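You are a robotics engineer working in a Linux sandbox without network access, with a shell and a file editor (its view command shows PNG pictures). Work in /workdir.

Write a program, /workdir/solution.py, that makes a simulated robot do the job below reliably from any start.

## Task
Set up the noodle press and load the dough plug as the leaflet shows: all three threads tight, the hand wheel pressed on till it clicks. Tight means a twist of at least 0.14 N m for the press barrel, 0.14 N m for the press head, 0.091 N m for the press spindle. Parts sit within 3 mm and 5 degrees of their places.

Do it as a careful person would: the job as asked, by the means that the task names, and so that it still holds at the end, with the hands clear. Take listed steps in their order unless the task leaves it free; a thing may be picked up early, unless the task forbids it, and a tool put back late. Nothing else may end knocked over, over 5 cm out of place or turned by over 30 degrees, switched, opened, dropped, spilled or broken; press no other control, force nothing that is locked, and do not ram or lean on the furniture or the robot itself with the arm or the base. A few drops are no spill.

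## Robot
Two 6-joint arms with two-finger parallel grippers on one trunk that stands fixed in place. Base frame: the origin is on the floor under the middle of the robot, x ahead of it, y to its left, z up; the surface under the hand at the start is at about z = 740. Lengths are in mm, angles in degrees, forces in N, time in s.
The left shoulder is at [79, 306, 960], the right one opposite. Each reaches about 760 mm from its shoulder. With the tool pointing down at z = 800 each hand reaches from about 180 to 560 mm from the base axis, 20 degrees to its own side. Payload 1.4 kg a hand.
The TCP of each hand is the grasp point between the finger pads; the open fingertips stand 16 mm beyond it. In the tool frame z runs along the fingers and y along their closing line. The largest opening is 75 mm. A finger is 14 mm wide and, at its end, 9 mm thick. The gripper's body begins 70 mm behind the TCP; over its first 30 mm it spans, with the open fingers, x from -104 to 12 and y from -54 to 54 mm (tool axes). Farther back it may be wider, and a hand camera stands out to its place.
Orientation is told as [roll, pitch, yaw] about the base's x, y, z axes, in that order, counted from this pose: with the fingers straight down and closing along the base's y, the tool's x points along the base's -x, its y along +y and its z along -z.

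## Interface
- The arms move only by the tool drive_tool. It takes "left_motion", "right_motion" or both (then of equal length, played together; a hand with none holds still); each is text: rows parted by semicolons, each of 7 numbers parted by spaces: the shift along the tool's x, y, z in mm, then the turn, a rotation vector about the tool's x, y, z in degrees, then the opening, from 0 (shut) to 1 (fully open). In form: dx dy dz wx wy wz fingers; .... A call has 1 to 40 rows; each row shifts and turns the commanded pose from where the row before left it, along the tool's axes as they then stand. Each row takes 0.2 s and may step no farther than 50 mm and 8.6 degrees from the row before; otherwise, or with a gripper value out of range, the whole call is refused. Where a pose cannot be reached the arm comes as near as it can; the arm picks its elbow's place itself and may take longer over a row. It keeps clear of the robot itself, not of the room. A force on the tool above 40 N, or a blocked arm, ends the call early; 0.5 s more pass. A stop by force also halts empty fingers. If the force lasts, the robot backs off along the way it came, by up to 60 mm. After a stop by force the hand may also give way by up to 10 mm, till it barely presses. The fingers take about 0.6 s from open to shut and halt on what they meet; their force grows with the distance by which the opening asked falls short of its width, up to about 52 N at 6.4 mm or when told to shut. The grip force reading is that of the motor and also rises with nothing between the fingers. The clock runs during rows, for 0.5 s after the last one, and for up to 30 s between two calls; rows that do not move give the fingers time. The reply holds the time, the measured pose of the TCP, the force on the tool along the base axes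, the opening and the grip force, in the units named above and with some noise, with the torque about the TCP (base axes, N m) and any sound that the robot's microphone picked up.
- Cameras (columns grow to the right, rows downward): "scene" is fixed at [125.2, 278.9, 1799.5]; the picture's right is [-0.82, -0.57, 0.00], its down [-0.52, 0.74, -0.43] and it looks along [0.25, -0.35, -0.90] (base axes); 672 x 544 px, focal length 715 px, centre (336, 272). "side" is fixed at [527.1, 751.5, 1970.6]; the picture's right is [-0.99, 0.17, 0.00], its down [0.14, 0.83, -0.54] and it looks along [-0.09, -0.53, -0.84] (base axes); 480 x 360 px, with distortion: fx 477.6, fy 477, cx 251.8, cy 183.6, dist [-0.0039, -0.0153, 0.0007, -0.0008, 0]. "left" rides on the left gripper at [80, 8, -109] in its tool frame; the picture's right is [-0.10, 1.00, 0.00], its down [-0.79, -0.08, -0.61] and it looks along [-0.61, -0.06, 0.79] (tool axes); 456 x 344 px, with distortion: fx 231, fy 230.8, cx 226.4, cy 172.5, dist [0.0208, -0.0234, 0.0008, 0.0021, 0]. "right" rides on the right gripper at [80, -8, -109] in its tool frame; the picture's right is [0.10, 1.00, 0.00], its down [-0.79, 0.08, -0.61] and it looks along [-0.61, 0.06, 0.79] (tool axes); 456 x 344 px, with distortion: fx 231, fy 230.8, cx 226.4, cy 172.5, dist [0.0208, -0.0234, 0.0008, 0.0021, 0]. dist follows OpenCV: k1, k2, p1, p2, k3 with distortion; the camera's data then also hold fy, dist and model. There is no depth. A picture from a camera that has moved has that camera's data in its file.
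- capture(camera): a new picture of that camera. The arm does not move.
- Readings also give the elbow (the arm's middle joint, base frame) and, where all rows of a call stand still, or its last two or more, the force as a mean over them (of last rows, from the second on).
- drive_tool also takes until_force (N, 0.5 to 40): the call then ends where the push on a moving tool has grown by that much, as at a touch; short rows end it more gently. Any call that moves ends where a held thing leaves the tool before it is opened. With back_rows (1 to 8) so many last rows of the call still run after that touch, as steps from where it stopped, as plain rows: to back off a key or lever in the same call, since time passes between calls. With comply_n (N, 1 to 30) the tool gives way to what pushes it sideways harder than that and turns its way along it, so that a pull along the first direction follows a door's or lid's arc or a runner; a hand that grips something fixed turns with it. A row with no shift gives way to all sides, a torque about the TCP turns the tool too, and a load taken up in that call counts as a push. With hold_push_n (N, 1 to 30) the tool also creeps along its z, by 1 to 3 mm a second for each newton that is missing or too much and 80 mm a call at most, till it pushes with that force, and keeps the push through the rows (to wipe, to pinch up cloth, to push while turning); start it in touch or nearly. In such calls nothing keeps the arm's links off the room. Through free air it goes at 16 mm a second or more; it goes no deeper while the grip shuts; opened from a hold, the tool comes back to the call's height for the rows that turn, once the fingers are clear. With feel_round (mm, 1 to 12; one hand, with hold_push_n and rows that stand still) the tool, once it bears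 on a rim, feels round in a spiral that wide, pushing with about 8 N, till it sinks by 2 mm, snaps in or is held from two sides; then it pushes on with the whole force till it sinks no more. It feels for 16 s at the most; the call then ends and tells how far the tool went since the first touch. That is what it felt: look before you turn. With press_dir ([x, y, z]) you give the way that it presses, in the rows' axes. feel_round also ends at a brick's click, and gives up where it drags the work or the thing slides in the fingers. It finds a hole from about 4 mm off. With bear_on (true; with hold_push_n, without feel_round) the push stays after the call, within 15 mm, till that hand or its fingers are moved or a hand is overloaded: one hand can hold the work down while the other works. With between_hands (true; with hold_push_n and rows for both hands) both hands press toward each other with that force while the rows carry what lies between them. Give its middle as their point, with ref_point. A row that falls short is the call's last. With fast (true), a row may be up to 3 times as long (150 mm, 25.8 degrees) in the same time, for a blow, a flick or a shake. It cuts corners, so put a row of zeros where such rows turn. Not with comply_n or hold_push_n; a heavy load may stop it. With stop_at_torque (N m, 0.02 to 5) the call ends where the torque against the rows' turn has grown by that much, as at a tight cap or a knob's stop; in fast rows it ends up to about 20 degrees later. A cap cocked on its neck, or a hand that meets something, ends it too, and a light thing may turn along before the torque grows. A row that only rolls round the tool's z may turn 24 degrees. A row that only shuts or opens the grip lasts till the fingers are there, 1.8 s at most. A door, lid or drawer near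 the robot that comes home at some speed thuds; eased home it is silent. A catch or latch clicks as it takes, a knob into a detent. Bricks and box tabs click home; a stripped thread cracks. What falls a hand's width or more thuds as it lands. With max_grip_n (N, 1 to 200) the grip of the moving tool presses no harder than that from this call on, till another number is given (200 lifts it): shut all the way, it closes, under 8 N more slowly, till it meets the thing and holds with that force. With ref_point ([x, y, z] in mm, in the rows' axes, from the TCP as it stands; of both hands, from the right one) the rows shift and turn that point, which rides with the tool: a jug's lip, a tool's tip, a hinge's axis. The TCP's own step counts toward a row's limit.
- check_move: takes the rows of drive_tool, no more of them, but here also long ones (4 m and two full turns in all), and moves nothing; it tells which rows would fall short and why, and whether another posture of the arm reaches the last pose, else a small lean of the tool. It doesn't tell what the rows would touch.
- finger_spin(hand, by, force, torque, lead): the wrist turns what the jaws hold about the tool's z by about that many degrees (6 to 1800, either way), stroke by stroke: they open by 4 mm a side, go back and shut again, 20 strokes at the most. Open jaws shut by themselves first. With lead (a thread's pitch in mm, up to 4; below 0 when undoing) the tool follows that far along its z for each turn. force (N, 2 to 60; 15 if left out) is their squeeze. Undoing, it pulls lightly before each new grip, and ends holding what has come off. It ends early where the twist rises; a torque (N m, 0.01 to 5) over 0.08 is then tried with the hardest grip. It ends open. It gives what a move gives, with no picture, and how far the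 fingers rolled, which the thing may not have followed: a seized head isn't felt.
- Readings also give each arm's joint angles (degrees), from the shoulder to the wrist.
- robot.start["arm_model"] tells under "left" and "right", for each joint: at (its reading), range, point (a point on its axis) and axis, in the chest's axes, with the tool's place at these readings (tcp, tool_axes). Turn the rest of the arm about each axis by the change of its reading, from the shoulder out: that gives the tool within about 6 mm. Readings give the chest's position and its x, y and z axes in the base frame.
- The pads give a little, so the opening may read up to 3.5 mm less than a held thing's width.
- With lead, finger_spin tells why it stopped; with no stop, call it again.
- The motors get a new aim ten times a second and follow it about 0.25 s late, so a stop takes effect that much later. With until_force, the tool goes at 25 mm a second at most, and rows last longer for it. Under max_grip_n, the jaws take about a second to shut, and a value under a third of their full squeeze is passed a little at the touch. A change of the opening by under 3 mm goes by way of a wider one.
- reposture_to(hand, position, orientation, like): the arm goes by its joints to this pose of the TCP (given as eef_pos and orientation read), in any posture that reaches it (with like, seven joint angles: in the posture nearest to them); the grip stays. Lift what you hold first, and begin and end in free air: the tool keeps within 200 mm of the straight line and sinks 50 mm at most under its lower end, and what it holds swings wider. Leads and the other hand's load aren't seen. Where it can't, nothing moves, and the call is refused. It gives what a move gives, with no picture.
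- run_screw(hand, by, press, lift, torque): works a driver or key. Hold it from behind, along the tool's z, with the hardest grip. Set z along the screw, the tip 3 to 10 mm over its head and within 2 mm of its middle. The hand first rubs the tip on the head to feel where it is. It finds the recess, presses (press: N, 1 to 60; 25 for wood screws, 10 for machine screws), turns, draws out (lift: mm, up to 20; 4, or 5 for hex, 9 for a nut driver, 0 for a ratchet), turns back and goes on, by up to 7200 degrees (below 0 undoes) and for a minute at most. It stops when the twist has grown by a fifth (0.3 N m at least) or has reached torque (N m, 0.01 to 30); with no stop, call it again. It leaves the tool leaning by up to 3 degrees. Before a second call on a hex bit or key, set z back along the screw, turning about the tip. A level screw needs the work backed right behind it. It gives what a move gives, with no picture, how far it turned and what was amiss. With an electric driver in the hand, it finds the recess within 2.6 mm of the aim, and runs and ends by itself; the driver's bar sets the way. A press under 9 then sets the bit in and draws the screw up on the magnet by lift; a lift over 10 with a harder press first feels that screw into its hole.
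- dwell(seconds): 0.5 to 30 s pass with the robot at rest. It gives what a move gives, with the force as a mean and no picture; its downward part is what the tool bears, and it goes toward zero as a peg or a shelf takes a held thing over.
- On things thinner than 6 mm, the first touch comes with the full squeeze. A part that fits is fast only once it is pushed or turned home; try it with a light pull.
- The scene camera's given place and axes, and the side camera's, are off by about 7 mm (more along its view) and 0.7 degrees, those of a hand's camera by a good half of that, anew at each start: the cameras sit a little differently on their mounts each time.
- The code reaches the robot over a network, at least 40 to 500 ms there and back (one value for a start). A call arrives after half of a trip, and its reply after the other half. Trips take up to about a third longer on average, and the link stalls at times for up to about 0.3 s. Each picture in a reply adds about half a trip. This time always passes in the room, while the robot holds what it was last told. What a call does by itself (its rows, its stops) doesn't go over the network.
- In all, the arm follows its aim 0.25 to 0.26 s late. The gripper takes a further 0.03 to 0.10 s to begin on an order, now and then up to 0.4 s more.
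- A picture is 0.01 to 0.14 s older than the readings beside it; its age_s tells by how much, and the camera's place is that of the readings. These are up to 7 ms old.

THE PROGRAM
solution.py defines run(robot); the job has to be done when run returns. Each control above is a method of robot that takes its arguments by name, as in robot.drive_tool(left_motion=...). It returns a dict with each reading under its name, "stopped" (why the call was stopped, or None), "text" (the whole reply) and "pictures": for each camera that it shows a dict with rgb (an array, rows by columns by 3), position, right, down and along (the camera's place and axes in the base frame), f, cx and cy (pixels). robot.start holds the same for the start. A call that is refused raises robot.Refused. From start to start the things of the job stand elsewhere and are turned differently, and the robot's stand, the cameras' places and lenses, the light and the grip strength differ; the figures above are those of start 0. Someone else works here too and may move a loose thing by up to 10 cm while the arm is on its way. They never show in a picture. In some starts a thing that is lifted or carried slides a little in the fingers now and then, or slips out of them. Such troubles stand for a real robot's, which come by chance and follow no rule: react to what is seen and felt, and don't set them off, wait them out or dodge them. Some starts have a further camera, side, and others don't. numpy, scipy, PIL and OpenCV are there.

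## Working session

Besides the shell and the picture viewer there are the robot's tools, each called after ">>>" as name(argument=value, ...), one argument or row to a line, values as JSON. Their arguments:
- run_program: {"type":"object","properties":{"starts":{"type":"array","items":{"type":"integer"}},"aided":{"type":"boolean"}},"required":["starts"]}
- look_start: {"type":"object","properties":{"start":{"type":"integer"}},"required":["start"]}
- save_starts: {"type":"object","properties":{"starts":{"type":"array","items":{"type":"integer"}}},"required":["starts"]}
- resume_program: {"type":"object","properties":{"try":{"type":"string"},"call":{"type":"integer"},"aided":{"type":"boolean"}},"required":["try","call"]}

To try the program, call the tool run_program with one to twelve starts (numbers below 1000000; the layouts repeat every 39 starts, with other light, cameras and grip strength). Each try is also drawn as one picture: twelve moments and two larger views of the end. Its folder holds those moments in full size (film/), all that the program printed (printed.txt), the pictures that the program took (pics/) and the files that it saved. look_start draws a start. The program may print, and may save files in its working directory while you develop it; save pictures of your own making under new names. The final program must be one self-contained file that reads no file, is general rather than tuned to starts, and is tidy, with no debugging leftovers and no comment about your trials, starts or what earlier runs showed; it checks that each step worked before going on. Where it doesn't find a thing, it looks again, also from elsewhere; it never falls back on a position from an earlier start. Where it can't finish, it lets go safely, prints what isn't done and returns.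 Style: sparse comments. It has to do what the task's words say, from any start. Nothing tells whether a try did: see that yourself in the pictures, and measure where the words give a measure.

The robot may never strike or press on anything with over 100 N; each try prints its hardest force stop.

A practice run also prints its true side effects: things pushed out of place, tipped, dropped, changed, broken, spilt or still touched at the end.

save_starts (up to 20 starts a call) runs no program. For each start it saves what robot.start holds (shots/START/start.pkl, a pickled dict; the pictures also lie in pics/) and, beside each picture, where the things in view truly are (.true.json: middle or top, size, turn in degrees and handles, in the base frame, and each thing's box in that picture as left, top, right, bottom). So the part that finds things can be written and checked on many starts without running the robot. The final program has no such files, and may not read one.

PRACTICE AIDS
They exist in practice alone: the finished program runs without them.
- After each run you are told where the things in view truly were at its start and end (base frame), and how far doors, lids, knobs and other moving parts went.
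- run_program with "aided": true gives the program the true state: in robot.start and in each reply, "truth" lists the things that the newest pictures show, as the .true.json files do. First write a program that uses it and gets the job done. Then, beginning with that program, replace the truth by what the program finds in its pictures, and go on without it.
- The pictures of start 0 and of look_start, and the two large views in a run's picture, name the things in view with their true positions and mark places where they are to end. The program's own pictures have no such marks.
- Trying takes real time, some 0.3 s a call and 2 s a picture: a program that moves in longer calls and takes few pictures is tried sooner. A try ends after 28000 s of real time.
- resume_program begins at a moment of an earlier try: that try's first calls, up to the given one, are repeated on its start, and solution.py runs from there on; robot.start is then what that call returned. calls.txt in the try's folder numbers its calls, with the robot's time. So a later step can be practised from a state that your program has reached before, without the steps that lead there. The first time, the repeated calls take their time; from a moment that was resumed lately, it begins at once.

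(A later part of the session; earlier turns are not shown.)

View /workdir/tmp/m1.png

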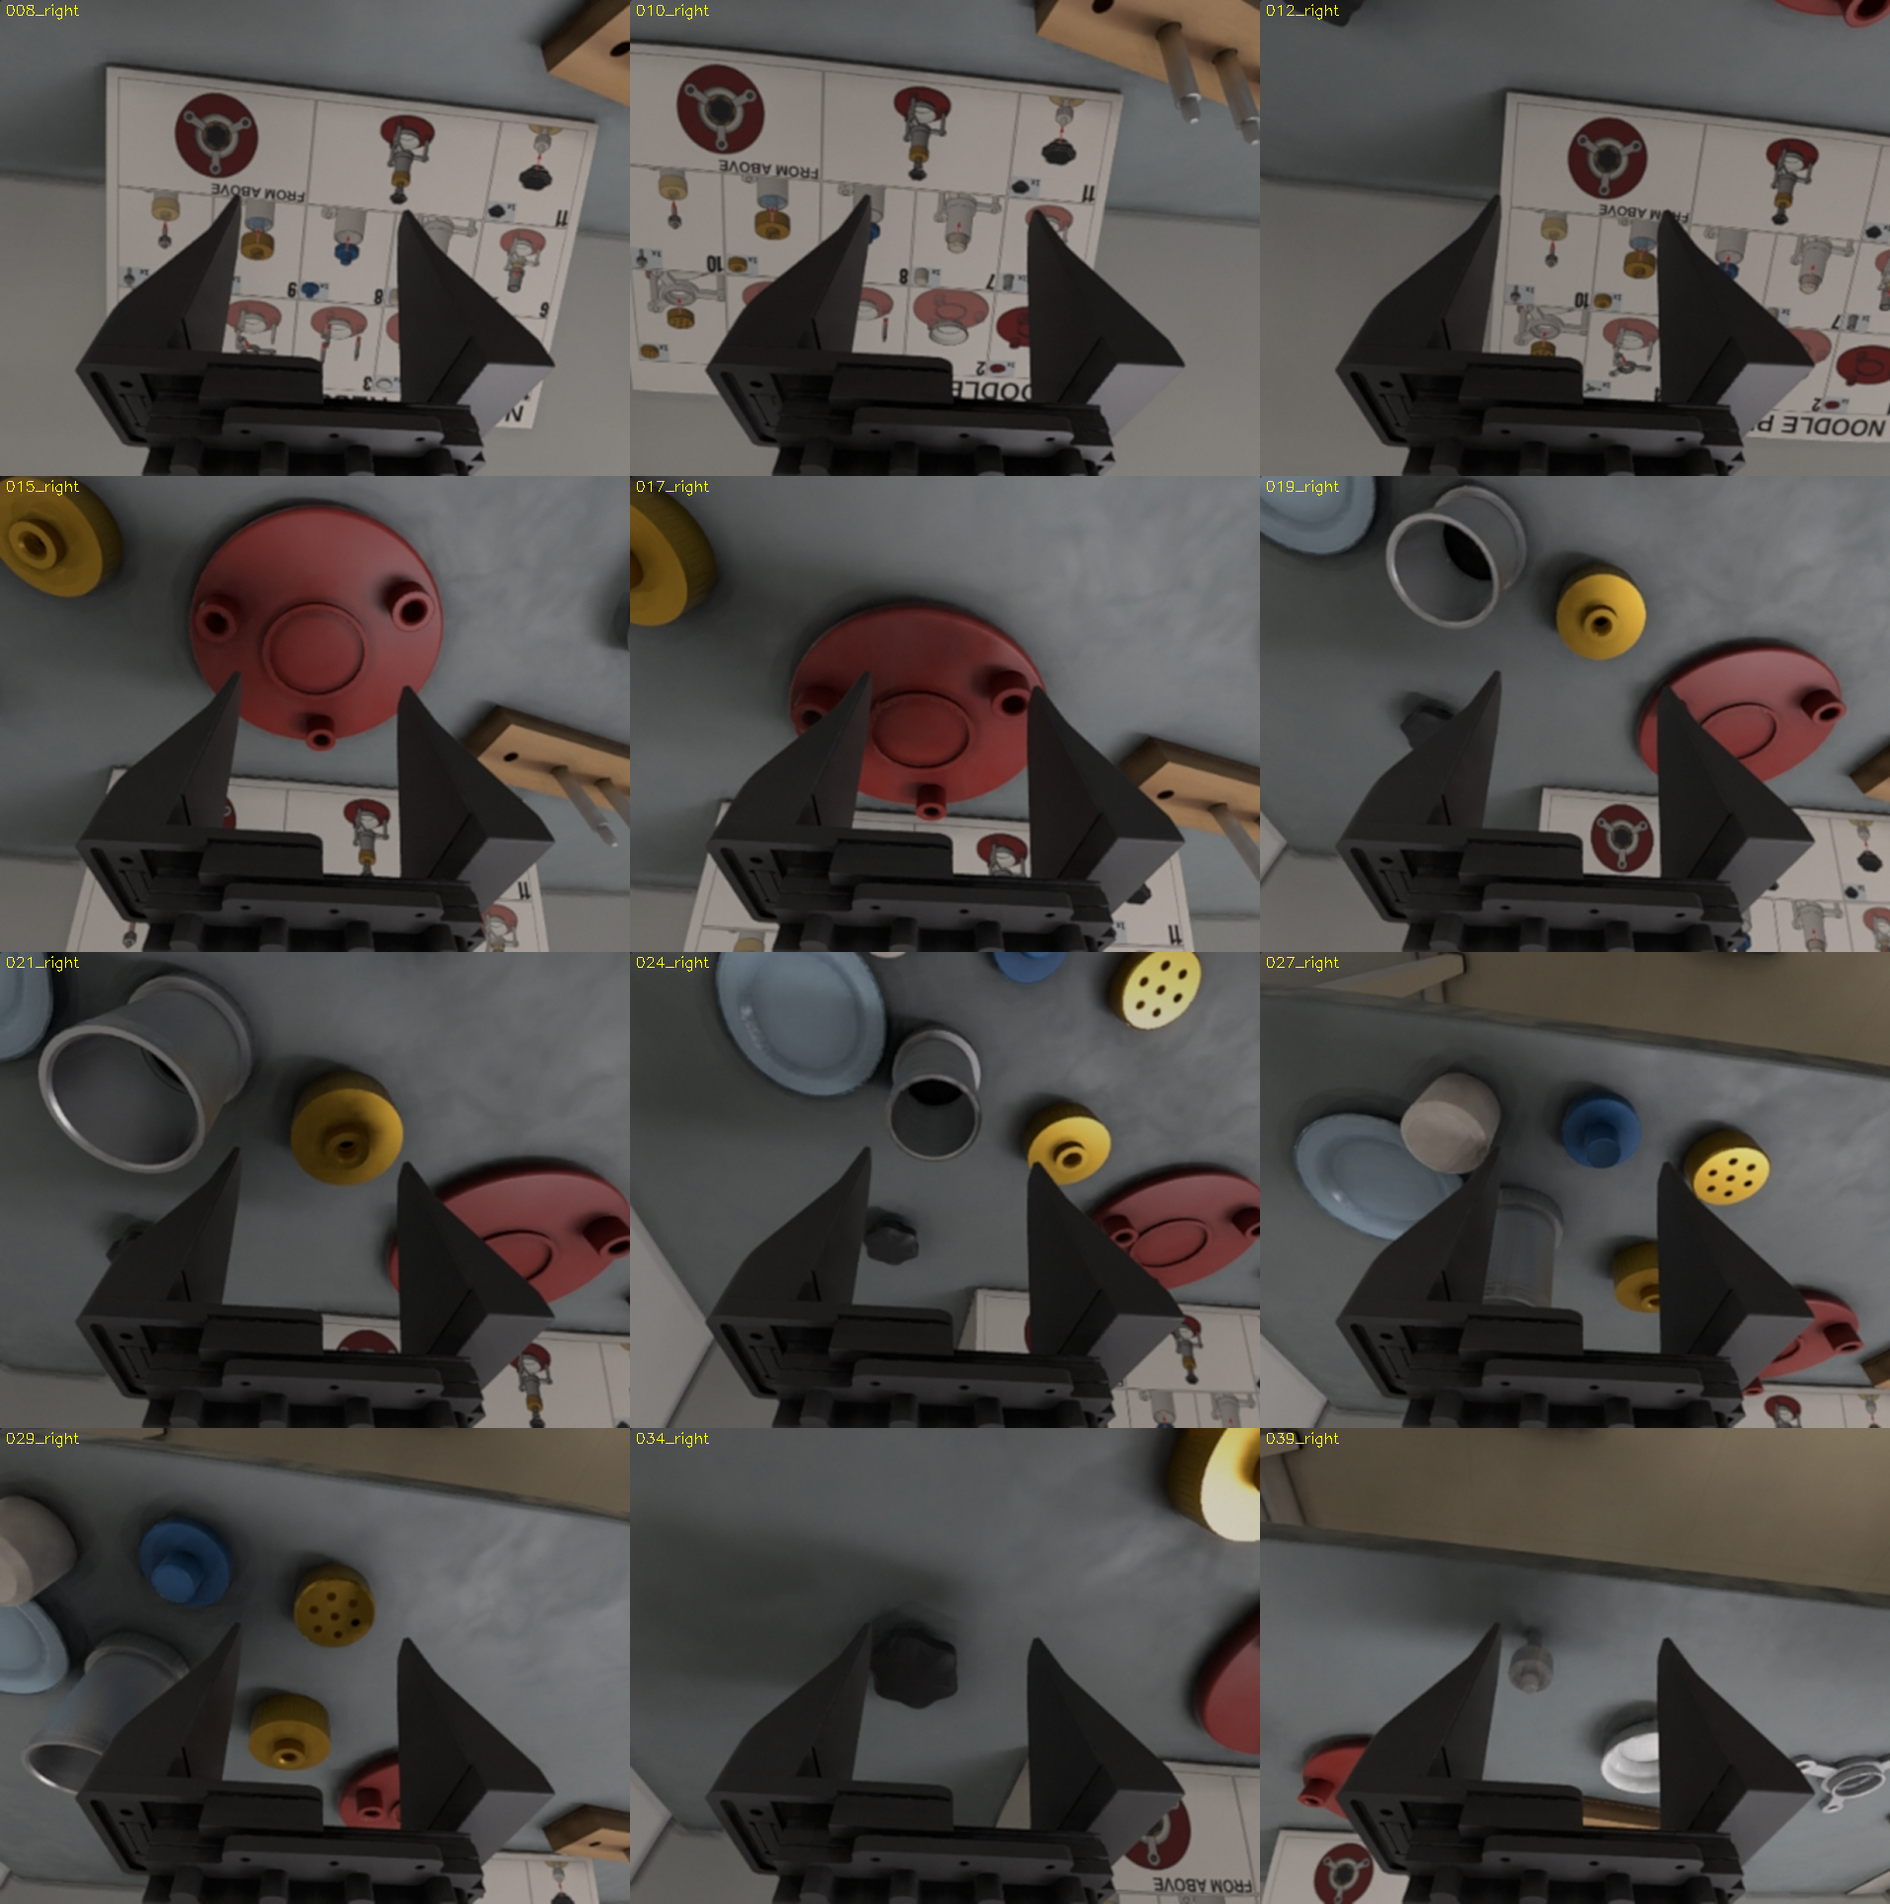

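View /workdir/tmp/m.png

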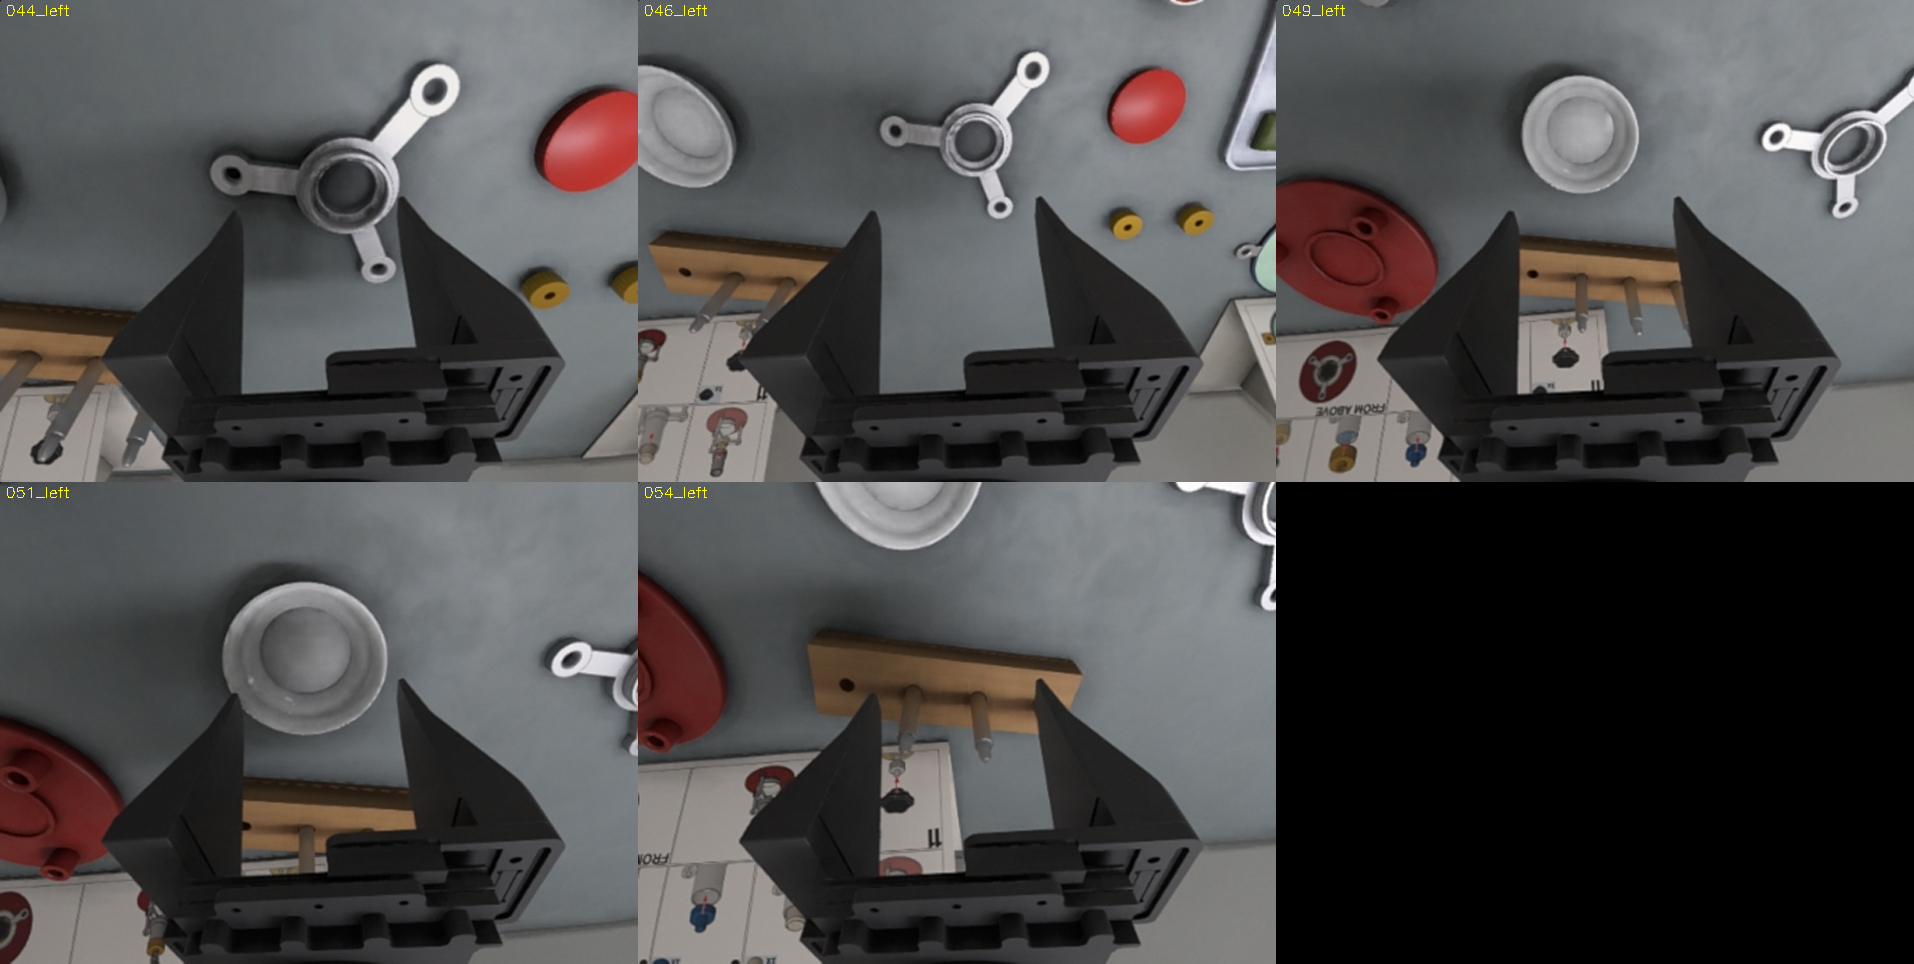

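```bash
cd /workdir; mkdir -p dev; cat > dev/kin.py <<'E'
import numpy as np
from scipy.spatial.transform import Rotation as Ro
R0=np.diag([-1.,1,-1])
def rot(rpy): return Ro.from_euler('xyz',rpy,degrees=True).as_matrix()@R0
def rpy(R): return Ro.from_matrix(R@R0).as_euler('xyz',degrees=True)
def rx(a): c,s=np.cos(np.radians(a)),np.sin(np.radians(a)); return np.array([[1,0,0],[0,c,-s],[0,s,c]])
def ry(a): c,s=np.cos(np.radians(a)),np.sin(np.radians(a)); return np.array([[c,0,s],[0,1,0],[-s,0,c]])
def rz(a): c,s=np.cos(np.radians(a)),np.sin(np.radians(a)); return np.array([[c,-s,0],[s,c,0],[0,0,1]])
SIDE={'left':1,'right':-1}
LO=np.array([-148,-88,2,-88,2,-118.]);HI=np.array([173,118,175,88,178,118.])
G=np.array([74.2,166.,44.5])
def fk(h,q,G=G):
    s=SIDE[h]
    R=rz(-s*q[0]);p=np.array([60,300*s,960.])+R@[20,0,0]
    R=R@ry(q[1]);p=p+R@[0,0,264]
    R=R@ry(q[2]);p=p+R@[-60,0,245]
    R=R@ry(q[3]);p=p+R@[0,0,G[0]]
    R=R@rx(-s*(q[4]-90))@rz(-s*q[5])
    return p+R@[G[2],0,G[1]],R
def ik(h,p,R):
    s=SIDE[h]
    w=p-R@[G[2],0,G[1]]-[60,300*s,960]
    a=np.degrees(np.arctan2(w[1],w[0]));M=rz(-a)@R
    tot=np.degrees(np.arctan2(M[0,2],M[2,2]))%360
    M=ry(-tot)@M
    b=np.degrees(np.arctan2(-M[1,2],M[2,2]));M=rx(-b)@M
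    c=np.degrees(np.arctan2(M[1,0],M[0,0]))
    r=np.hypot(w[0],w[1])-20-G[0]*np.sin(np.radians(tot));z=w[2]-G[0]*np.cos(np.radians(tot))
    L=np.hypot(245,60);k=(r*r+z*z-264**2-L*L)/(2*264*L)
    if abs(k)>1: return None
    e=np.arccos(k)
    q2=np.degrees(np.arctan2(r,z)-np.arctan2(L*np.sin(e),264+L*np.cos(e)))
    q3=np.degrees(e+np.arctan2(60,245))
    return np.array([-s*a,q2,q3,tot-q2-q3,90-s*b,-s*c])
def jq(r,h): return np.delete(r[h+'_joint angles'],2)
E
cat > tmp/t.py <<'E'
import sys;sys.path.insert(0,'dev')
from kin import *
import pickle
np.set_printoptions(suppress=True,precision=2,linewidth=200)
rs=[pickle.load(open(f'shots/{i}/start.pkl','rb')) for i in range(39)]+[l[4] for l in pickle.load(open('runs/004_start0/log.pkl','rb')) if l[0]=='go']
for h in('left','right'):
    E=[]
    for r in rs:
        q=jq(r,h);p,R=fk(h,q)
        E.append([*(R.T@(p-r[h+'_eef_pos'])),*(rpy(R)-r[h+'_orientation']),*(ik(h,np.array(r[h+'_eef_pos']),rot(r[h+'_orientation']))-q)])
    E=np.array(E);print(E.mean(0),E.std(0),abs(E).max(0),sep='\n')
for r in rs[:6]:
    for h in('left','right'):
        p=r['pictures'][h];R=rot(r[h+'_orientation'])
        print(h,R.T@(p['position']-r[h+'_eef_pos']),R.T@p['right'],R.T@p['along'],p['f'],p['cx'],p['cy'],p.get('dist'),p['rgb'].shape, np.array(r['arm_model'][h]['tcp'])+[0,0,960]-r[h+'_eef_pos'])
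for z in (750,770,800,830,860,900,930,960,990,1020):
    o=[]
    for pitch,yaw in((0,0),(0,60),(0,90),(0,110),(-15,0),(-30,0),(-45,0)):
        ok=[x for x in range(60,900,2) if (q:=ik('right',np.array([x+60,-300,z]),rot([0,pitch,yaw]))) is not None and (q>LO).all() and (q<HI).all()]
        o.append((min(ok),max(ok)))
    print(z,o)
E
python3 tmp/t.py
```

```text
[ 0.64  0.08 -0.11 -0.03  0.02 -0.    0.05  0.11 -0.12 -0.02  0.02  0.05]
[0.18 0.2  0.19 0.05 0.06 0.04 0.06 0.09 0.15 0.11 0.05 0.06]
[1.32 0.43 0.46 0.11 0.13 0.1  0.16 0.66 1.28 0.67 0.09 0.16]Traceback (most recent call last):
  File "/workdir/tmp/t.py", line 10, in <module>
    E.append([*(R.T@(p-r[h+'_eef_pos'])),*(rpy(R)-r[h+'_orientation']),*(ik(h,np.array(r[h+'_eef_pos']),rot(r[h+'_orientation']))-q)])
                                                                         ~~~~~~~~~~~~~~~~~~~~~~~~~~~~~~~~~~~~~~~~~~~~~~~~~~~~~~~~^~
TypeError: unsupported operand type(s) for -: 'NoneType' and 'float'
```

```bash
cd /workdir; cat > tmp/t2.py <<'E'
import sys;sys.path.insert(0,'dev')
from kin import *
import pickle
np.set_printoptions(suppress=True,precision=2,linewidth=200)
rs=[pickle.load(open(f'shots/{i}/start.pkl','rb')) for i in range(39)]+[l[4] for l in pickle.load(open('runs/004_start0/log.pkl','rb')) if l[0]=='go']
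from scipy.optimize import least_squares
for h in('left','right'):
    def f(g): return np.concatenate([fk(h,jq(r,h),g)[0]-r[h+'_eef_pos'] for r in rs])
    s=least_squares(f,G);print(s.x,s.fun.std())
for r in rs[39:]:
    print(jq(r,'right'),fk('right',jq(r,'right'))[0]-r['right_eef_pos'])
print(jq(rs[-1],'left'))
E
python3 tmp/t2.py
```

```text
[ 81.57 158.74  43.88] 0.19257410514415926
[ 74.28 166.02  44.06] 0.2165150567408354
[14.4 27.6 76.7 75.5 89.8 14.3] [-0.69 -0.19 -0.03]
[14.4 27.6 76.7 75.4 89.8 14.3] [-0.48  0.41  0.2 ]
[14.4 27.6 76.7 75.4 89.8 14.3] [-0.48  0.41  0.2 ]
[ 23.8  46.2  59.9  46.3 101.4  21. ] [-0.85  0.38 -0.37]
[ 32.7  69.   15.5  68.4 105.4  29.1] [-0.47 -0.58 -0.44]
[11.5 37.1 76.8 37.2 95.9 10.2] [-0.65  0.09 -0.33]
[24.7 55.4 54.4 69.9 90.1 24.8] [ 0.05 -0.08  0.23]
[24.8 57.2 60.2 62.  90.1 24.9] [-0.37 -0.14  0.09]
[ 6.3 35.6 85.4 58.8 90.4  6.5] [-0.55  0.09  0.02]
[ 6.2 40.3 91.6 47.8 90.4  6.3] [-0.86  0.08  0.23]
[-5.1 28.7 96.7 54.4 90.1 -5. ] [-0.06 -0.28  0.2 ]
[ -2.7  11.2 120.5  48.3  90.   -2.7] [-0.31  0.15 -0.11]
[ -2.6  20.1 127.3  32.4  90.   -2.6] [-0.99  0.36  0.29]
[ 11.7  23.7 122.   34.   89.9  11.7] [-0.2  -0.04 -0.16]
[ 11.8  11.8 110.   58.4  89.9  11.7] [-0.78  0.11 -0.02]
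[-6.2 61.2 30.6 88.8 90.2 -6.1] [-0.37  0.18  0.35]
[-6.3 61.1 54.4 64.  90.2 -6.2] [-0.6   0.11  0.11]
[-6.3 60.8 33.1 86.6 90.2 -6.2] [-0.49 -0.52 -0.09]
[53.7 37.6 72.9 69.  89.5 53.7] [-0.43  0.16 -0.04]
[53.9 42.5 83.  54.  89.5 53.9] [-0.42 -0.47  0.02]
[53.7 38.  73.3 69.  89.5 53.7] [-0.41 -0.22  0.1 ]
[  3.4  -3.1 114.6  68.5  90.3   3.6] [-0.43  0.05  0.23]
[  3.4  -3.1 114.6  68.4  90.3   3.5] [-0.01 -0.    0.16]
[  3.4  -3.1 114.6  68.4  90.3   3.5] [-0.01 -0.    0.16]
[  3.4  -3.1 114.6  68.4  90.3   3.5] [-0.01 -0.    0.16]
[  3.4  -3.1 114.6  68.4  90.3   3.5] [-0.01 -0.    0.06]
[  3.4  -3.1 114.6  68.4  90.3   3.5] [-0.01 -0.    0.06]
[  3.4  -3.1 114.6  68.4  90.3   3.5] [-0.01 -0.    0.06]
[15.6 64.8 27.  81.1 89.7 15.6]
```

```bash
cd /workdir; sed -i 's/G=np.array(\[74.2,166.,44.5\])/G=np.array([74.25,166.05,44.0])/' dev/kin.py; sed -i 's/^rs=\(.*\)+\[l\[4\].*$/rs=\1/' tmp/t.py; python3 tmp/t.py
```

```text
[ 0.11  0.05 -0.02  0.    0.01  0.    0.01  0.02 -0.02 -0.01 -0.    0.01]
[0.18 0.21 0.18 0.05 0.04 0.05 0.04 0.05 0.05 0.04 0.05 0.05]
[0.82 0.41 0.4  0.11 0.13 0.1  0.11 0.16 0.18 0.09 0.09 0.12]
[-0.03  0.07 -0.02  0.   -0.    0.01 -0.01 -0.01  0.01 -0.   -0.   -0.  ]
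[0.19 0.21 0.17 0.04 0.06 0.06 0.04 0.05 0.04 0.05 0.03 0.05]
[0.57 0.56 0.38 0.09 0.15 0.1  0.1  0.09 0.11 0.11 0.08 0.11]
left [  80.19    7.91 -109.3 ] [-0.1  1.   0. ] [-0.61 -0.06  0.79] 231.0 226.4 172.5 [ 0.02 -0.02  0.    0.    0.  ] (344, 456, 3) [-0.3  0.1  0. ]
right [  79.87   -7.16 -109.85] [0.1 1.  0. ] [-0.61  0.06  0.79] 231.0 226.4 172.5 [ 0.02 -0.02  0.    0.    0.  ] (344, 456, 3) [0.1 0.  0. ]
left [  80.58    8.12 -108.65] [-0.1  1.  -0. ] [-0.61 -0.06  0.79] 231.0 226.4 172.5 [ 0.02 -0.02  0.    0.    0.  ] (344, 456, 3) [-0.1  0.  -0.1]
right [  81.31   -7.87 -110.01] [ 0.1  1.  -0. ] [-0.61  0.06  0.79] 231.0 226.4 172.5 [ 0.02 -0.02  0.    0.    0.  ] (344, 456, 3) [-0.2  0.1  0.2]
left [  80.21    7.34 -109.27] [-0.1  1.   0. ] [-0.61 -0.06  0.79] 231.0 226.4 172.5 [ 0.02 -0.02  0.    0.    0.  ] (344, 456, 3) [-0.1  0.   0. ]
right [  79.39   -8.43 -109.81] [0.1 1.  0. ] [-0.61  0.06  0.79] 231.0 226.4 172.5 [ 0.02 -0.02  0.    0.    0.  ] (344, 456, 3) [ 0.1  0.1 -0.1]
left [  79.9     7.97 -108.96] [-0.1  1.   0. ] [-0.61 -0.06  0.79] 231.0 226.4 172.5 [ 0.02 -0.02  0.    0.    0.  ] (344, 456, 3) [ 0.2 -0.1 -0.1]
right [  80.     -7.06 -109.67] [0.1 1.  0. ] [-0.61  0.06  0.79] 231.0 226.4 172.5 [ 0.02 -0.02  0.    0.    0.  ] (344, 456, 3) [-0.1  0.1 -0.1]
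left [  79.75    7.72 -109.03] [-0.1  1.  -0. ] [-0.61 -0.06  0.79] 231.0 226.4 172.5 [ 0.02 -0.02  0.    0.    0.  ] (344, 456, 3) [ 0.   0.1 -0.1]
right [  79.44   -7.44 -109.97] [0.1 1.  0. ] [-0.61  0.06  0.79] 231.0 226.4 172.5 [ 0.02 -0.02  0.    0.    0.  ] (344, 456, 3) [ 0.   0.  -0.1]
left [  80.2     7.93 -108.81] [-0.1  1.  -0. ] [-0.61 -0.06  0.79] 231.0 226.4 172.5 [ 0.02 -0.02  0.    0.    0.  ] (344, 456, 3) [-0.4  0.  -0.2]
right [  79.19   -7.47 -109.75] [ 0.1  1.  -0. ] [-0.61  0.06  0.79] 231.0 226.4 172.5 [ 0.02 -0.02  0.    0.    0.  ] (344, 456, 3) [ 0.3 -0.1  0.1]
750 [(60, 490), (70, 510), (90, 532), (106, 548), (118, 554), (186, 616), (244, 674)]
770 [(60, 488), (60, 510), (78, 530), (94, 546), (106, 552), (178, 616), (244, 674)]
800 [(60, 484), (60, 506), (60, 528), (60, 542), (60, 548), (150, 612), (234, 672)]
830 [(60, 480), (60, 500), (60, 522), (60, 536), (60, 542), (74, 608), (206, 670)]
860 [(60, 470), (60, 492), (60, 512), (60, 528), (60, 534), (60, 600), (130, 664)]
900 [(60, 452), (60, 472), (60, 494), (60, 510), (60, 522), (60, 588), (112, 654)]
930 [(60, 432), (60, 454), (60, 474), (60, 490), (60, 508), (60, 576), (90, 644)]
960 [(60, 406), (60, 426), (70, 448), (88, 464), (60, 494), (60, 564), (88, 634)]
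990 [(76, 370), (92, 390), (112, 412), (128, 426), (60, 474), (60, 546), (88, 620)]
1020 [(136, 310), (154, 330), (174, 352), (190, 366), (82, 448), (60, 528), (88, 604)]
```

```bash
cd /workdir; cat > dev/lib.py <<'E'
import pickle,time
from kin import *
np.set_printoptions(suppress=True,precision=2,linewidth=200)
BASE={'left':np.array([60,300.]),'right':np.array([60,-300.])}
def ok(h,p,R,m=0):
    q=ik(h,np.asarray(p,float),R)
    return q is not None and (q>LO+m).all() and (q<HI-m).all() and q[2]>22
def frame(yaw,tilt=0): return rz(yaw)@ry(-tilt)@R0
def azim(h,p): d=np.asarray(p[:2])-BASE[h]; return np.degrees(np.arctan2(d[1],d[0]))
class Bot:
    def __init__(s,robot):
        s.robot=robot;s.r=robot.start;s.log=[];s.n=0;s.truth=robot.start.get('truth')
        s.cmd={h:s.pose(h) for h in SIDE};s.g={h:min(1,s.r[h+'_grip_width']/75) for h in SIDE}
    def pose(s,h): return np.array(s.r[h+'_eef_pos']),rot(s.r[h+'_orientation'])
    def call(s,name,tag=None,**k):
        r=getattr(s.robot,name)(**k);s.n+=1
        if 't' in r: s.r=r
        if 'truth' in r: s.truth=r['truth']
        pics={c:{a:b for a,b in p.items() if a!='rgb'} for c,p in r.get('pictures',{}).items()}
        s.log.append(dict(n=s.n,name=name,tag=tag,k=k,r={**r,'pictures':pics},cmd=dict(s.cmd),last={a:b for a,b in s.r.items() if a not in('pictures','truth')}))
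        return r
    def rows(s,h,poses):
        p0,Ra=s.cmd[h];out=[]
        for p,R,g in poses:
            d=np.round(Ra.T@(p-p0),3);w=np.round(Ro.from_matrix(Ra.T@R).as_rotvec(degrees=True),3)
            out.append(' '.join('%.3f'%v for v in [*d,*w,g]))
            p0=p0+Ra@d;Ra=Ra@Ro.from_rotvec(w,degrees=True).as_matrix()
        s.cmd[h]=(p0,Ra);s.g[h]=g
        return ';'.join(out)
    def line(s,a,b,g,step=40,turn=8):
        w=Ro.from_matrix(a[1].T@b[1]).as_rotvec()
        n=int(max(np.linalg.norm(b[0]-a[0])/step,np.degrees(np.linalg.norm(w))/turn))+1
        return [(a[0]+(b[0]-a[0])*i/n,a[1]@Ro.from_rotvec(w*i/n).as_matrix(),g) for i in range(1,n+1)]
    def play(s,h,P,tag=None,**k):
        for i in range(0,len(P),40):
            r=s.call('drive_tool',tag,**{h+'_motion':s.rows(h,P[i:i+40])},**k)
            if r['stopped']:
                print('STOP',r['stopped']);s.cmd[h]=s.pose(h);break
        return r
    def go(s,h,*way,g=None,step=40,turn=8,tag=None,**k):
        g=s.g[h] if g is None else g
        a=s.cmd[h];P=[]
        for p,R in way:
            b=(np.array(p,float),R);P+=s.line(a,b,g,step,turn);a=b
        bad=[i for i,(p,R,_) in enumerate(P) if not ok(h,p,R)]
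        if bad: print('UNREACH',h,bad,len(P),P[bad[0]][0]);return None
        return s.play(h,P,tag,**k)
    def grip(s,h,g,n=1,**k): return s.play(h,[(*s.cmd[h],g)]*n,**k)
    def cap(s,c,tag=None): return s.call('capture',tag,camera=c)['pictures'][c]
    def thing(s,name): return [t for t in s.truth if t['name']==name]
    def save(s): pickle.dump(s.log,open('log.pkl','wb'))
    def show(s,h,msg=''):
        r=s.r;extra=[l for l in r['text'].split('\n') if not l.startswith(('left_','right_','chest','t:')) and 'joints allow' not in l]
        print(s.n,msg,r[h+'_eef_pos'],r[h+'_orientation'],'F',r[h+'_contact_force'],'T',r[h+'_torque'],'w',r[h+'_grip_width'],r[h+'_grasp_force'],r['stopped'],extra)
E
cat > solution.py <<'E'
import sys;sys.path.insert(0,'/workdir/dev')
from lib import *
def run(robot):
    b=Bot(robot)
    try: main(b)
    finally: b.save()
def main(b):
    rng=np.random.default_rng(1)
    b.go('left',([250,420,960],frame(0)))
    h='right'
    b.go(h,([330,-100,920],frame(20)))
    q0=ik(h,*b.cmd[h]);q=q0.copy()
    for j in range(6):
        for d in (.3,.3,.3,.3,.3,1,-.3,-.3,-.3,-.3,-.3,-1):
            q[j]+=d;b.play(h,[(*fk(h,q),1)],tag='fric')
    for i in range(30):
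        q=q0+rng.normal(0,rng.choice([.3,1,2]),6);b.play(h,[(*fk(h,q),1)],tag='rand')
    for i in range(10):
        q=q0+rng.normal(0,1.5,6)
        b.play(h,[(*fk(h,q+a*np.array([1,1,1,1,1,1])),1) for a in(1.2,-.9,.7,-.5,.35,-.2,.1,0)],tag='dither')
    for g in(0,.25,.5,.75,1):
        b.grip(h,g,2);b.cap(h,'fingers')
    for it in range(36):
        for _ in range(1000):
            f=np.array(b.thing('press foot')[0]['centre'])
            p=np.array([f[0]+rng.normal(0,50),f[1]+rng.normal(0,50),rng.uniform(850,990)])
            R=frame(azim(h,p)+rng.uniform(-100,100),rng.choice([0,0,10,20]))@rx(rng.normal(0,3))
            if all(ok(h,a,c,2) for a,c,_ in b.line(b.cmd[h],(p,R),1)) and p[2]>850 and p[0]<480:break
        b.go(h,(p,R));b.cap(h,'cal')
E
```

```text
(no output)
```

>>> run_program(
  starts=[1,3],
  aided=true,
)

```text
start 1: the program crashed; ended at 115 s after 103 calls; force stops 0; side effects: none; picture: runs/005_start1/film.png
truly, at the start (base frame, mm): press foot middle [336.0, 0.0, 756.0], turned -99.0 degrees; noodle dish middle [314.0, 160.0, 754.0], turned -90.0 degrees; press leg middle [537.0, 281.0, 790.0], turned -100.0 degrees; press leg middle [528.0, 232.0, 790.0], turned -100.0 degrees; press leg middle [519.0, 183.0, 790.0], turned -100.0 degrees; press cradle middle [378.0, 311.0, 748.0], turned 74.0 degrees; noodle die middle [307.0, -153.0, 749.0], turned -157.0 degrees; dough plug middle [357.0, -266.0, 760.0], turned 3.0 degrees; piston middle [289.0, -254.0, 755.0], turned -133.0 degrees; press barrel middle [497.0, 19.0, 778.0], turned 111.0 degrees; press head middle [566.0, -267.0, 757.0], turned -175.0 degrees; press spindle middle [236.0, 156.0, 767.0], turned -124.0 degrees; hand wheel middle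 [459.0, -199.0, 753.0], turned 160.0 degrees; pin rack middle [523.0, 208.0, 753.0], turned -100.0 degrees; dough saucer middle [314.0, -380.0, 747.0], turned -90.0 degrees; leaflet middle [692.0, 12.0, 873.0], turned -90.0 degrees
truly, at the end (base frame, mm): press foot middle [336.0, 0.0, 756.0], turned -99.0 degrees; noodle dish middle [314.0, 160.0, 754.0], turned -90.0 degrees; press leg middle [537.0, 281.0, 790.0], turned -100.0 degrees; press leg middle [528.0, 232.0, 790.0], turned -100.0 degrees; press leg middle [519.0, 183.0, 790.0], turned -100.0 degrees; press cradle middle [378.0, 311.0, 748.0], turned 74.0 degrees; noodle die middle [307.0, -153.0, 749.0], turned -157.0 degrees; dough plug middle [357.0, -266.0, 760.0], turned 3.0 degrees; piston middle [289.0, -254.0, 755.0], turned -133.0 degrees; press barrel middle [497.0, 19.0, 778.0], turned 111.0 degrees; press head middle [566.0, -267.0, 757.0], turned -175.0 degrees; press spindle middle [236.0, 156.0, 767.0], turned -124.0 degrees; hand wheel middle [459.0, -199.0, 753.0], turned 160.0 degrees; pot cap middle [384.0, 555.0, 745.0], turned -90.0 degrees; dough saucer middle [314.0, -380.0, 747.0], turned -90.0 degrees; thumb nut middle [489.0, 560.0, 748.0], turned -90.0 degrees
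Traceback (most recent call last):
  File "solution.py", line 5, in run
    try: main(b)
         ~~~~^^^
  File "solution.py", line 17, in main
    q=q0+rng.normal(0,rng.choice([.3,1,2]),6);b.play(h,[(*fk(h,q),1)],tag='rand')
                                              ~~~~~~^^^^^^^^^^^^^^^^^^^^^^^^^^^^^
  File "/workdir/dev/lib.py", line 36, in play
    r=s.call('drive_tool',tag,**{h+'_motion':s.rows(h,P[i:i+40])},**k)
  File "/workdir/dev/lib.py", line 16, in call
    r=getattr(s.robot,name)(**k);s.n+=1
Refused: row 1 steps farther than a row can; nothing moved

start 3: the program crashed; ended at 83 s after 103 calls; force stops 0; side effects: none; picture: runs/005_start3/film.png
truly, at the start (base frame, mm): press foot middle [300.0, -40.0, 756.0], turned 88.0 degrees; noodle dish middle [294.0, 192.0, 754.0], turned 100.0 degrees; press leg middle [470.0, 243.0, 790.0], turned -99.0 degrees; press leg middle [462.0, 194.0, 790.0], turned -99.0 degrees; press leg middle [454.0, 145.0, 790.0], turned -99.0 degrees; press cradle middle [295.0, 343.0, 748.0], turned 20.0 degrees; noodle die middle [448.0, 25.0, 749.0], turned 106.0 degrees; dough plug middle [381.0, -448.0, 760.0], turned -166.0 degrees; piston middle [356.0, -297.0, 755.0], turned -99.0 degrees; press barrel middle [473.0, -350.0, 778.0], turned -48.0 degrees; press head middle [452.0, -129.0, 757.0], turned 126.0 degrees; press spindle middle [351.0, 97.0, 767.0], turned 127.0 degrees; hand wheel middle [324.0, -179.0, 753.0], turned 81.0 degrees; pin rack middle [458.0, 169.0, 753.0], turned -99.0 degrees; dough saucer middle [264.0, -430.0, 747.0], turned -90.0 degrees; leaflet middle [616.0, -20.0, 873.0], turned -90.0 degrees
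truly, at the end (base frame, mm): press foot middle [300.0, -40.0, 756.0], turned 88.0 degrees; noodle dish middle [294.0, 192.0, 754.0], turned 100.0 degrees; press leg middle [470.0, 243.0, 790.0], turned -99.0 degrees; press leg middle [462.0, 194.0, 790.0], turned -99.0 degrees; press leg middle [454.0, 145.0, 790.0], turned -99.0 degrees; press cradle middle [295.0, 343.0, 748.0], turned 20.0 degrees; noodle die middle [448.0, 25.0, 749.0], turned 106.0 degrees; dough plug middle [381.0, -448.0, 760.0], turned -166.0 degrees; piston middle [356.0, -297.0, 755.0], turned -99.0 degrees; press barrel middle [473.0, -350.0, 778.0], turned -48.0 degrees; press head middle [452.0, -129.0, 757.0], turned 126.0 degrees; press spindle middle [351.0, 97.0, 767.0], turned 127.0 degrees; hand wheel middle [324.0, -179.0, 753.0], turned 81.0 degrees; chilli paste pot middle [244.0, 505.0, 753.0], turned -90.0 degrees; pot cap middle [334.0, 505.0, 745.0], turned -90.0 degrees; thumb nut middle [439.0, 510.0, 748.0], turned -90.0 degrees
Traceback (most recent call last):
  File "solution.py", line 5, in run
    try: main(b)
         ~~~~^^^
  File "solution.py", line 17, in main
    q=q0+rng.normal(0,rng.choice([.3,1,2]),6);b.play(h,[(*fk(h,q),1)],tag='rand')
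                                              ~~~~~~^^^^^^^^^^^^^^^^^^^^^^^^^^^^^
  File "/workdir/dev/lib.py", line 36, in play
    r=s.call('drive_tool',tag,**{h+'_motion':s.rows(h,P[i:i+40])},**k)
  File "/workdir/dev/lib.py", line 16, in call
    r=getattr(s.robot,name)(**k);s.n+=1
Refused: row 1 steps farther than a row can; nothing moved
```

```bash
cd /workdir; cat > tmp/t.py <<'E'
import sys;sys.path.insert(0,'dev')
from lib import *
for s in(1,3):
    L=pickle.load(open(f'runs/005_start{s}/log.pkl','rb'))
    h='right'
    D=[]
    for l in L:
        if l['tag'] in('fric','rand'):
            r=l['r'];qc=ik(h,*l['cmd'][h]);qm=jq(r,h)
            D.append((qc,qm,ik(h,np.array(r[h+'_eef_pos']),rot(r[h+'_orientation'])),r[h+'_contact_force']))
    qc=np.array([d[0] for d in D]);qm=np.array([d[2] for d in D])
    for j in range(6):
        print(j,(qc-qm)[j*12:j*12+12,j])
    if s==1:
      for i in range(73,90): print((qc[i]-qc[i-1]),(qm[i]-qm[i-1]),qc[i]-qm[i])
    print((qc-qm)[72:].max(0),(qc-qm)[72:].min(0))
    print(np.array([d[3] for d in D[:36]]).T.round(0))
E
python3 tmp/t.py
```

```text
0 [ 0.25  0.18  0.19  0.07  0.1   0.23 -0.02 -0.09 -0.05 -0.03 -0.15 -0.1 ]
1 [ 0.46  0.34  0.24  0.35  0.28  0.23 -0.09 -0.27 -0.22 -0.61 -0.88 -0.42]
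2 [ 0.38 -0.04  0.23  0.18  0.28  0.24 -0.05 -0.13  0.02 -0.25 -0.02 -0.26]
3 [ 0.4  -0.07  0.25  0.47  0.35  0.12 -0.19  0.19 -0.12 -0.22 -0.06 -0.  ]
4 [ 0.23  0.05  0.32  0.11  0.41  0.15 -0.03  0.01 -0.27 -0.28 -0.24 -0.26]
5 [ 0.14  0.16  0.1   0.07  0.45  0.24  0.01 -0.01 -0.31 -0.32 -0.33 -0.25]
[-0.24  0.03  1.6  -0.88  0.1  -0.2 ] [-0.05 -0.03  1.58 -0.77  0.22  0.05] [-0.09  0.06  0.01  0.06 -0.03 -0.31]
[-1.06  0.23 -0.25 -0.32 -1.33  0.48] [-0.89  0.09 -0.16 -0.2  -1.07  0.21] [-0.26  0.2  -0.08 -0.06 -0.29 -0.04]
[ 0.5  -1.15  2.55  2.31 -4.64 -3.52] [ 0.25 -0.77  2.57  2.05 -4.91 -3.35] [-0.01 -0.18 -0.11  0.2  -0.03 -0.21]
[-0.14  0.62 -2.52 -1.38  5.09  3.66] [-0.08  0.08 -2.13 -1.32  5.19  3.61] [-0.07  0.36 -0.51  0.14 -0.13 -0.16]
[ 2.17  0.58  0.6  -1.15 -1.31  0.28] [ 2.11  0.53  0.13 -1.02 -1.36  0.32] [-0.02  0.41 -0.03  0.   -0.09 -0.2 ]
[-3.27 -1.33 -0.74 -0.43  1.55 -0.07] [-2.93 -0.62 -0.5  -0.29  1.31 -0.04] [-0.35 -0.3  -0.26 -0.14  0.15 -0.23]
[ 1.26  0.18  0.67  1.84  0.42 -0.91] [ 0.73 -0.01  0.28  1.69  0.42 -0.97] [ 0.18 -0.12  0.12  0.    0.15 -0.17]
[-0.54  1.39 -1.67  0.02 -0.34 -0.43] [-0.45  0.99 -1.39 -0.01 -0.41 -0.55] [ 0.09  0.28 -0.16  0.04  0.22 -0.05]
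[-0.13 -0.77  1.62 -2.88 -2.19  1.65] [-0.1  -0.35  1.39 -2.71 -2.06  1.21] [ 0.07 -0.14  0.07 -0.13  0.08  0.38]
[ 0.86  0.65 -2.19  2.22  3.44 -0.7 ] [ 0.64  0.11 -1.56  1.59  3.37 -0.27] [ 0.29  0.4  -0.57  0.5   0.15 -0.04]
[-0.48 -0.53  1.72  0.01 -1.33 -0.15] [ 0.01 -0.05  0.81  0.55 -0.95  0.01] [-0.19 -0.08  0.35 -0.04 -0.22 -0.19]
[-0.2   0.55  0.12 -1.9  -1.09  1.33] [-0.24  0.14  0.46 -1.88 -1.32  0.66] [-0.15  0.33  0.01 -0.06  0.    0.48]
[ 1.81 -2.06 -0.2   2.52  2.13  0.87] [ 1.54 -1.46  0.01  2.32  2.05  1.24] [ 0.11 -0.27 -0.2   0.14  0.08  0.1 ]
[-1.45  1.02  1.06 -3.14 -1.08 -1.72] [-1.18  0.45  0.58 -2.74 -0.9  -1.48] [-0.17  0.3   0.28 -0.26 -0.09 -0.13]
[-1.33  0.59 -1.71  3.11  0.01  0.64] [-1.28  0.51 -0.95  2.4  -0.    0.52] [-0.21  0.38 -0.48  0.45 -0.07 -0.02]
[ 1.54 -0.6   0.2  -0.34  0.09 -0.88] [ 1.2   0.06 -0.22  0.06  0.03 -0.6 ] [ 0.13 -0.27 -0.06  0.05 -0.01 -0.29]
[ 0.03  0.07  1.31 -0.49  0.05 -0.51] [ 0.02 -0.06  1.17 -0.4  -0.07 -0.68] [ 0.14 -0.14  0.08 -0.04  0.11 -0.12]
[0.29 0.56 0.35 0.5  0.45 0.48] [-0.36 -0.3  -0.57 -0.26 -0.3  -0.31]
[[-1. -2.  4. -0. -0.  1. -1. -1.  0.  0. -1. -2. -0.  2. -0. -6. -1.  0. -3.  1.  1. -1. -2. -2. -3. -5.  3. -4.  2.  0. -1. -4. -1. -1. -1. -6.]
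 [-2. -1.  2.  0. -0.  0. -2.  0.  1.  1. -0.  1.  1.  1. -1. -3. -0.  0. -1.  0.  2. -1. -2. -0. -2. -2.  2. -2.  2.  0. -1. -4. -1. -2. -1. -4.]
 [-1. -0.  2.  0.  2. -1.  0.  0. -0. -0. -0.  0.  1.  0.  0. -0.  0.  0. -1. -0.  0. -1. -2. -1. -2. -1.  1. -2. -0.  0. -0. -1.  0.  0. -0. -2.]]
0 [ 0.18  0.23  0.26  0.22  0.28  0.19  0.14  0.05 -0.07 -0.03 -0.07 -0.13]
1 [ 0.37  0.18  0.15  0.06  0.1   0.03 -0.18 -0.36 -0.08 -0.23 -0.4  -0.17]
2 [ 0.14 -0.35 -0.2   0.07 -0.17 -0.08 -0.11 -0.16 -0.02 -0.25  0.14  0.08]
3 [ 0.18 -0.03  0.26  0.04  0.36  0.25 -0.02 -0.07 -0.39 -0.02  0.02 -0.4 ]
4 [-0.06  0.21  0.2   0.16  0.14  0.22  0.04 -0.07 -0.27 -0.16 -0.14 -0.32]
5 [ 0.35  0.12  0.41  0.45  0.26  0.35  0.05 -0.25 -0.16 -0.08 -0.46 -0.03]
[0.2  0.34 0.59 0.31 0.18 0.24] [-0.39 -0.63 -0.51 -0.23 -0.39 -0.45]
[[-1.  5.  1.  0.  0. -0. -4. -6. -2. -1.  1. -6. -2. -2. -2. -2. -5. -0. -1.  0. -4.  3.  2.  3.  2. -7. -1. -2.  2.  1. -0. -1. -1.  1.  5. -1.]
 [-1.  3.  0.  0.  0. -0. -3. -4. -0.  0.  1. -2. -1. -0. -0. -2. -3. -1. -1.  1. -3.  2.  2.  3.  2. -4. -1. -1.  2.  1. -1. -0.  1. -0.  4. -1.]
 [ 0.  1.  1.  0.  1.  0. -1. -2. -1.  1.  0. -1.  0.  0. -0.  0. -2.  1. -0. -0. -1. -0.  0.  1.  1. -2.  0. -1.  1.  1. -1. -1. -1. -1.  1.  0.]]
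```

```bash
cd /workdir; cat > solution.py <<'E'
import sys;sys.path.insert(0,'/workdir/dev')
from lib import *
def run(robot):
    b=Bot(robot)
    try: main(b)
    finally: b.save()
def main(b):
    rng=np.random.default_rng(1)
    b.go('left',([250,420,960],frame(0)))
    for h in ('right','left'):
        b.go(h,([330,100*SIDE[h],920],frame(-20*SIDE[h])))
        if h=='right':
            q0=ik(h,*b.cmd[h])
            for i in range(10):
                q=q0+rng.normal(0,1,6)
                b.play(h,[(*fk(h,q+a*np.array([1,1,-1,1,1,1])),1) for a in(1.,-.8,.6,-.45,.3,-.2,.1,0)],tag='dither')
        for g in(0,.25,.5,.75,1):
            b.grip(h,g,2);b.cap(h,'fingers')
        for it in range(36 if h=='right' else 24):
            for _ in range(1000):
                f=np.array(b.thing('press foot')[0]['centre'])
                p=np.array([f[0]+rng.normal(0,50),f[1]+rng.normal(0,50),rng.uniform(850,990)])
                R=frame(azim(h,p)+rng.uniform(-100,100),rng.choice([0,0,10,20]))@rx(rng.normal(0,3))
                if all(ok(h,a,c,2) for a,c,_ in b.line(b.cmd[h],(p,R),1)) and p[2]>860 and p[0]<430:break
            b.go(h,(p,R));b.cap(h,'cal')
        b.go(h,([250,420*SIDE[h],960],frame(0)))
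    b.cap('scene')
E
```

```text
(no output)
```

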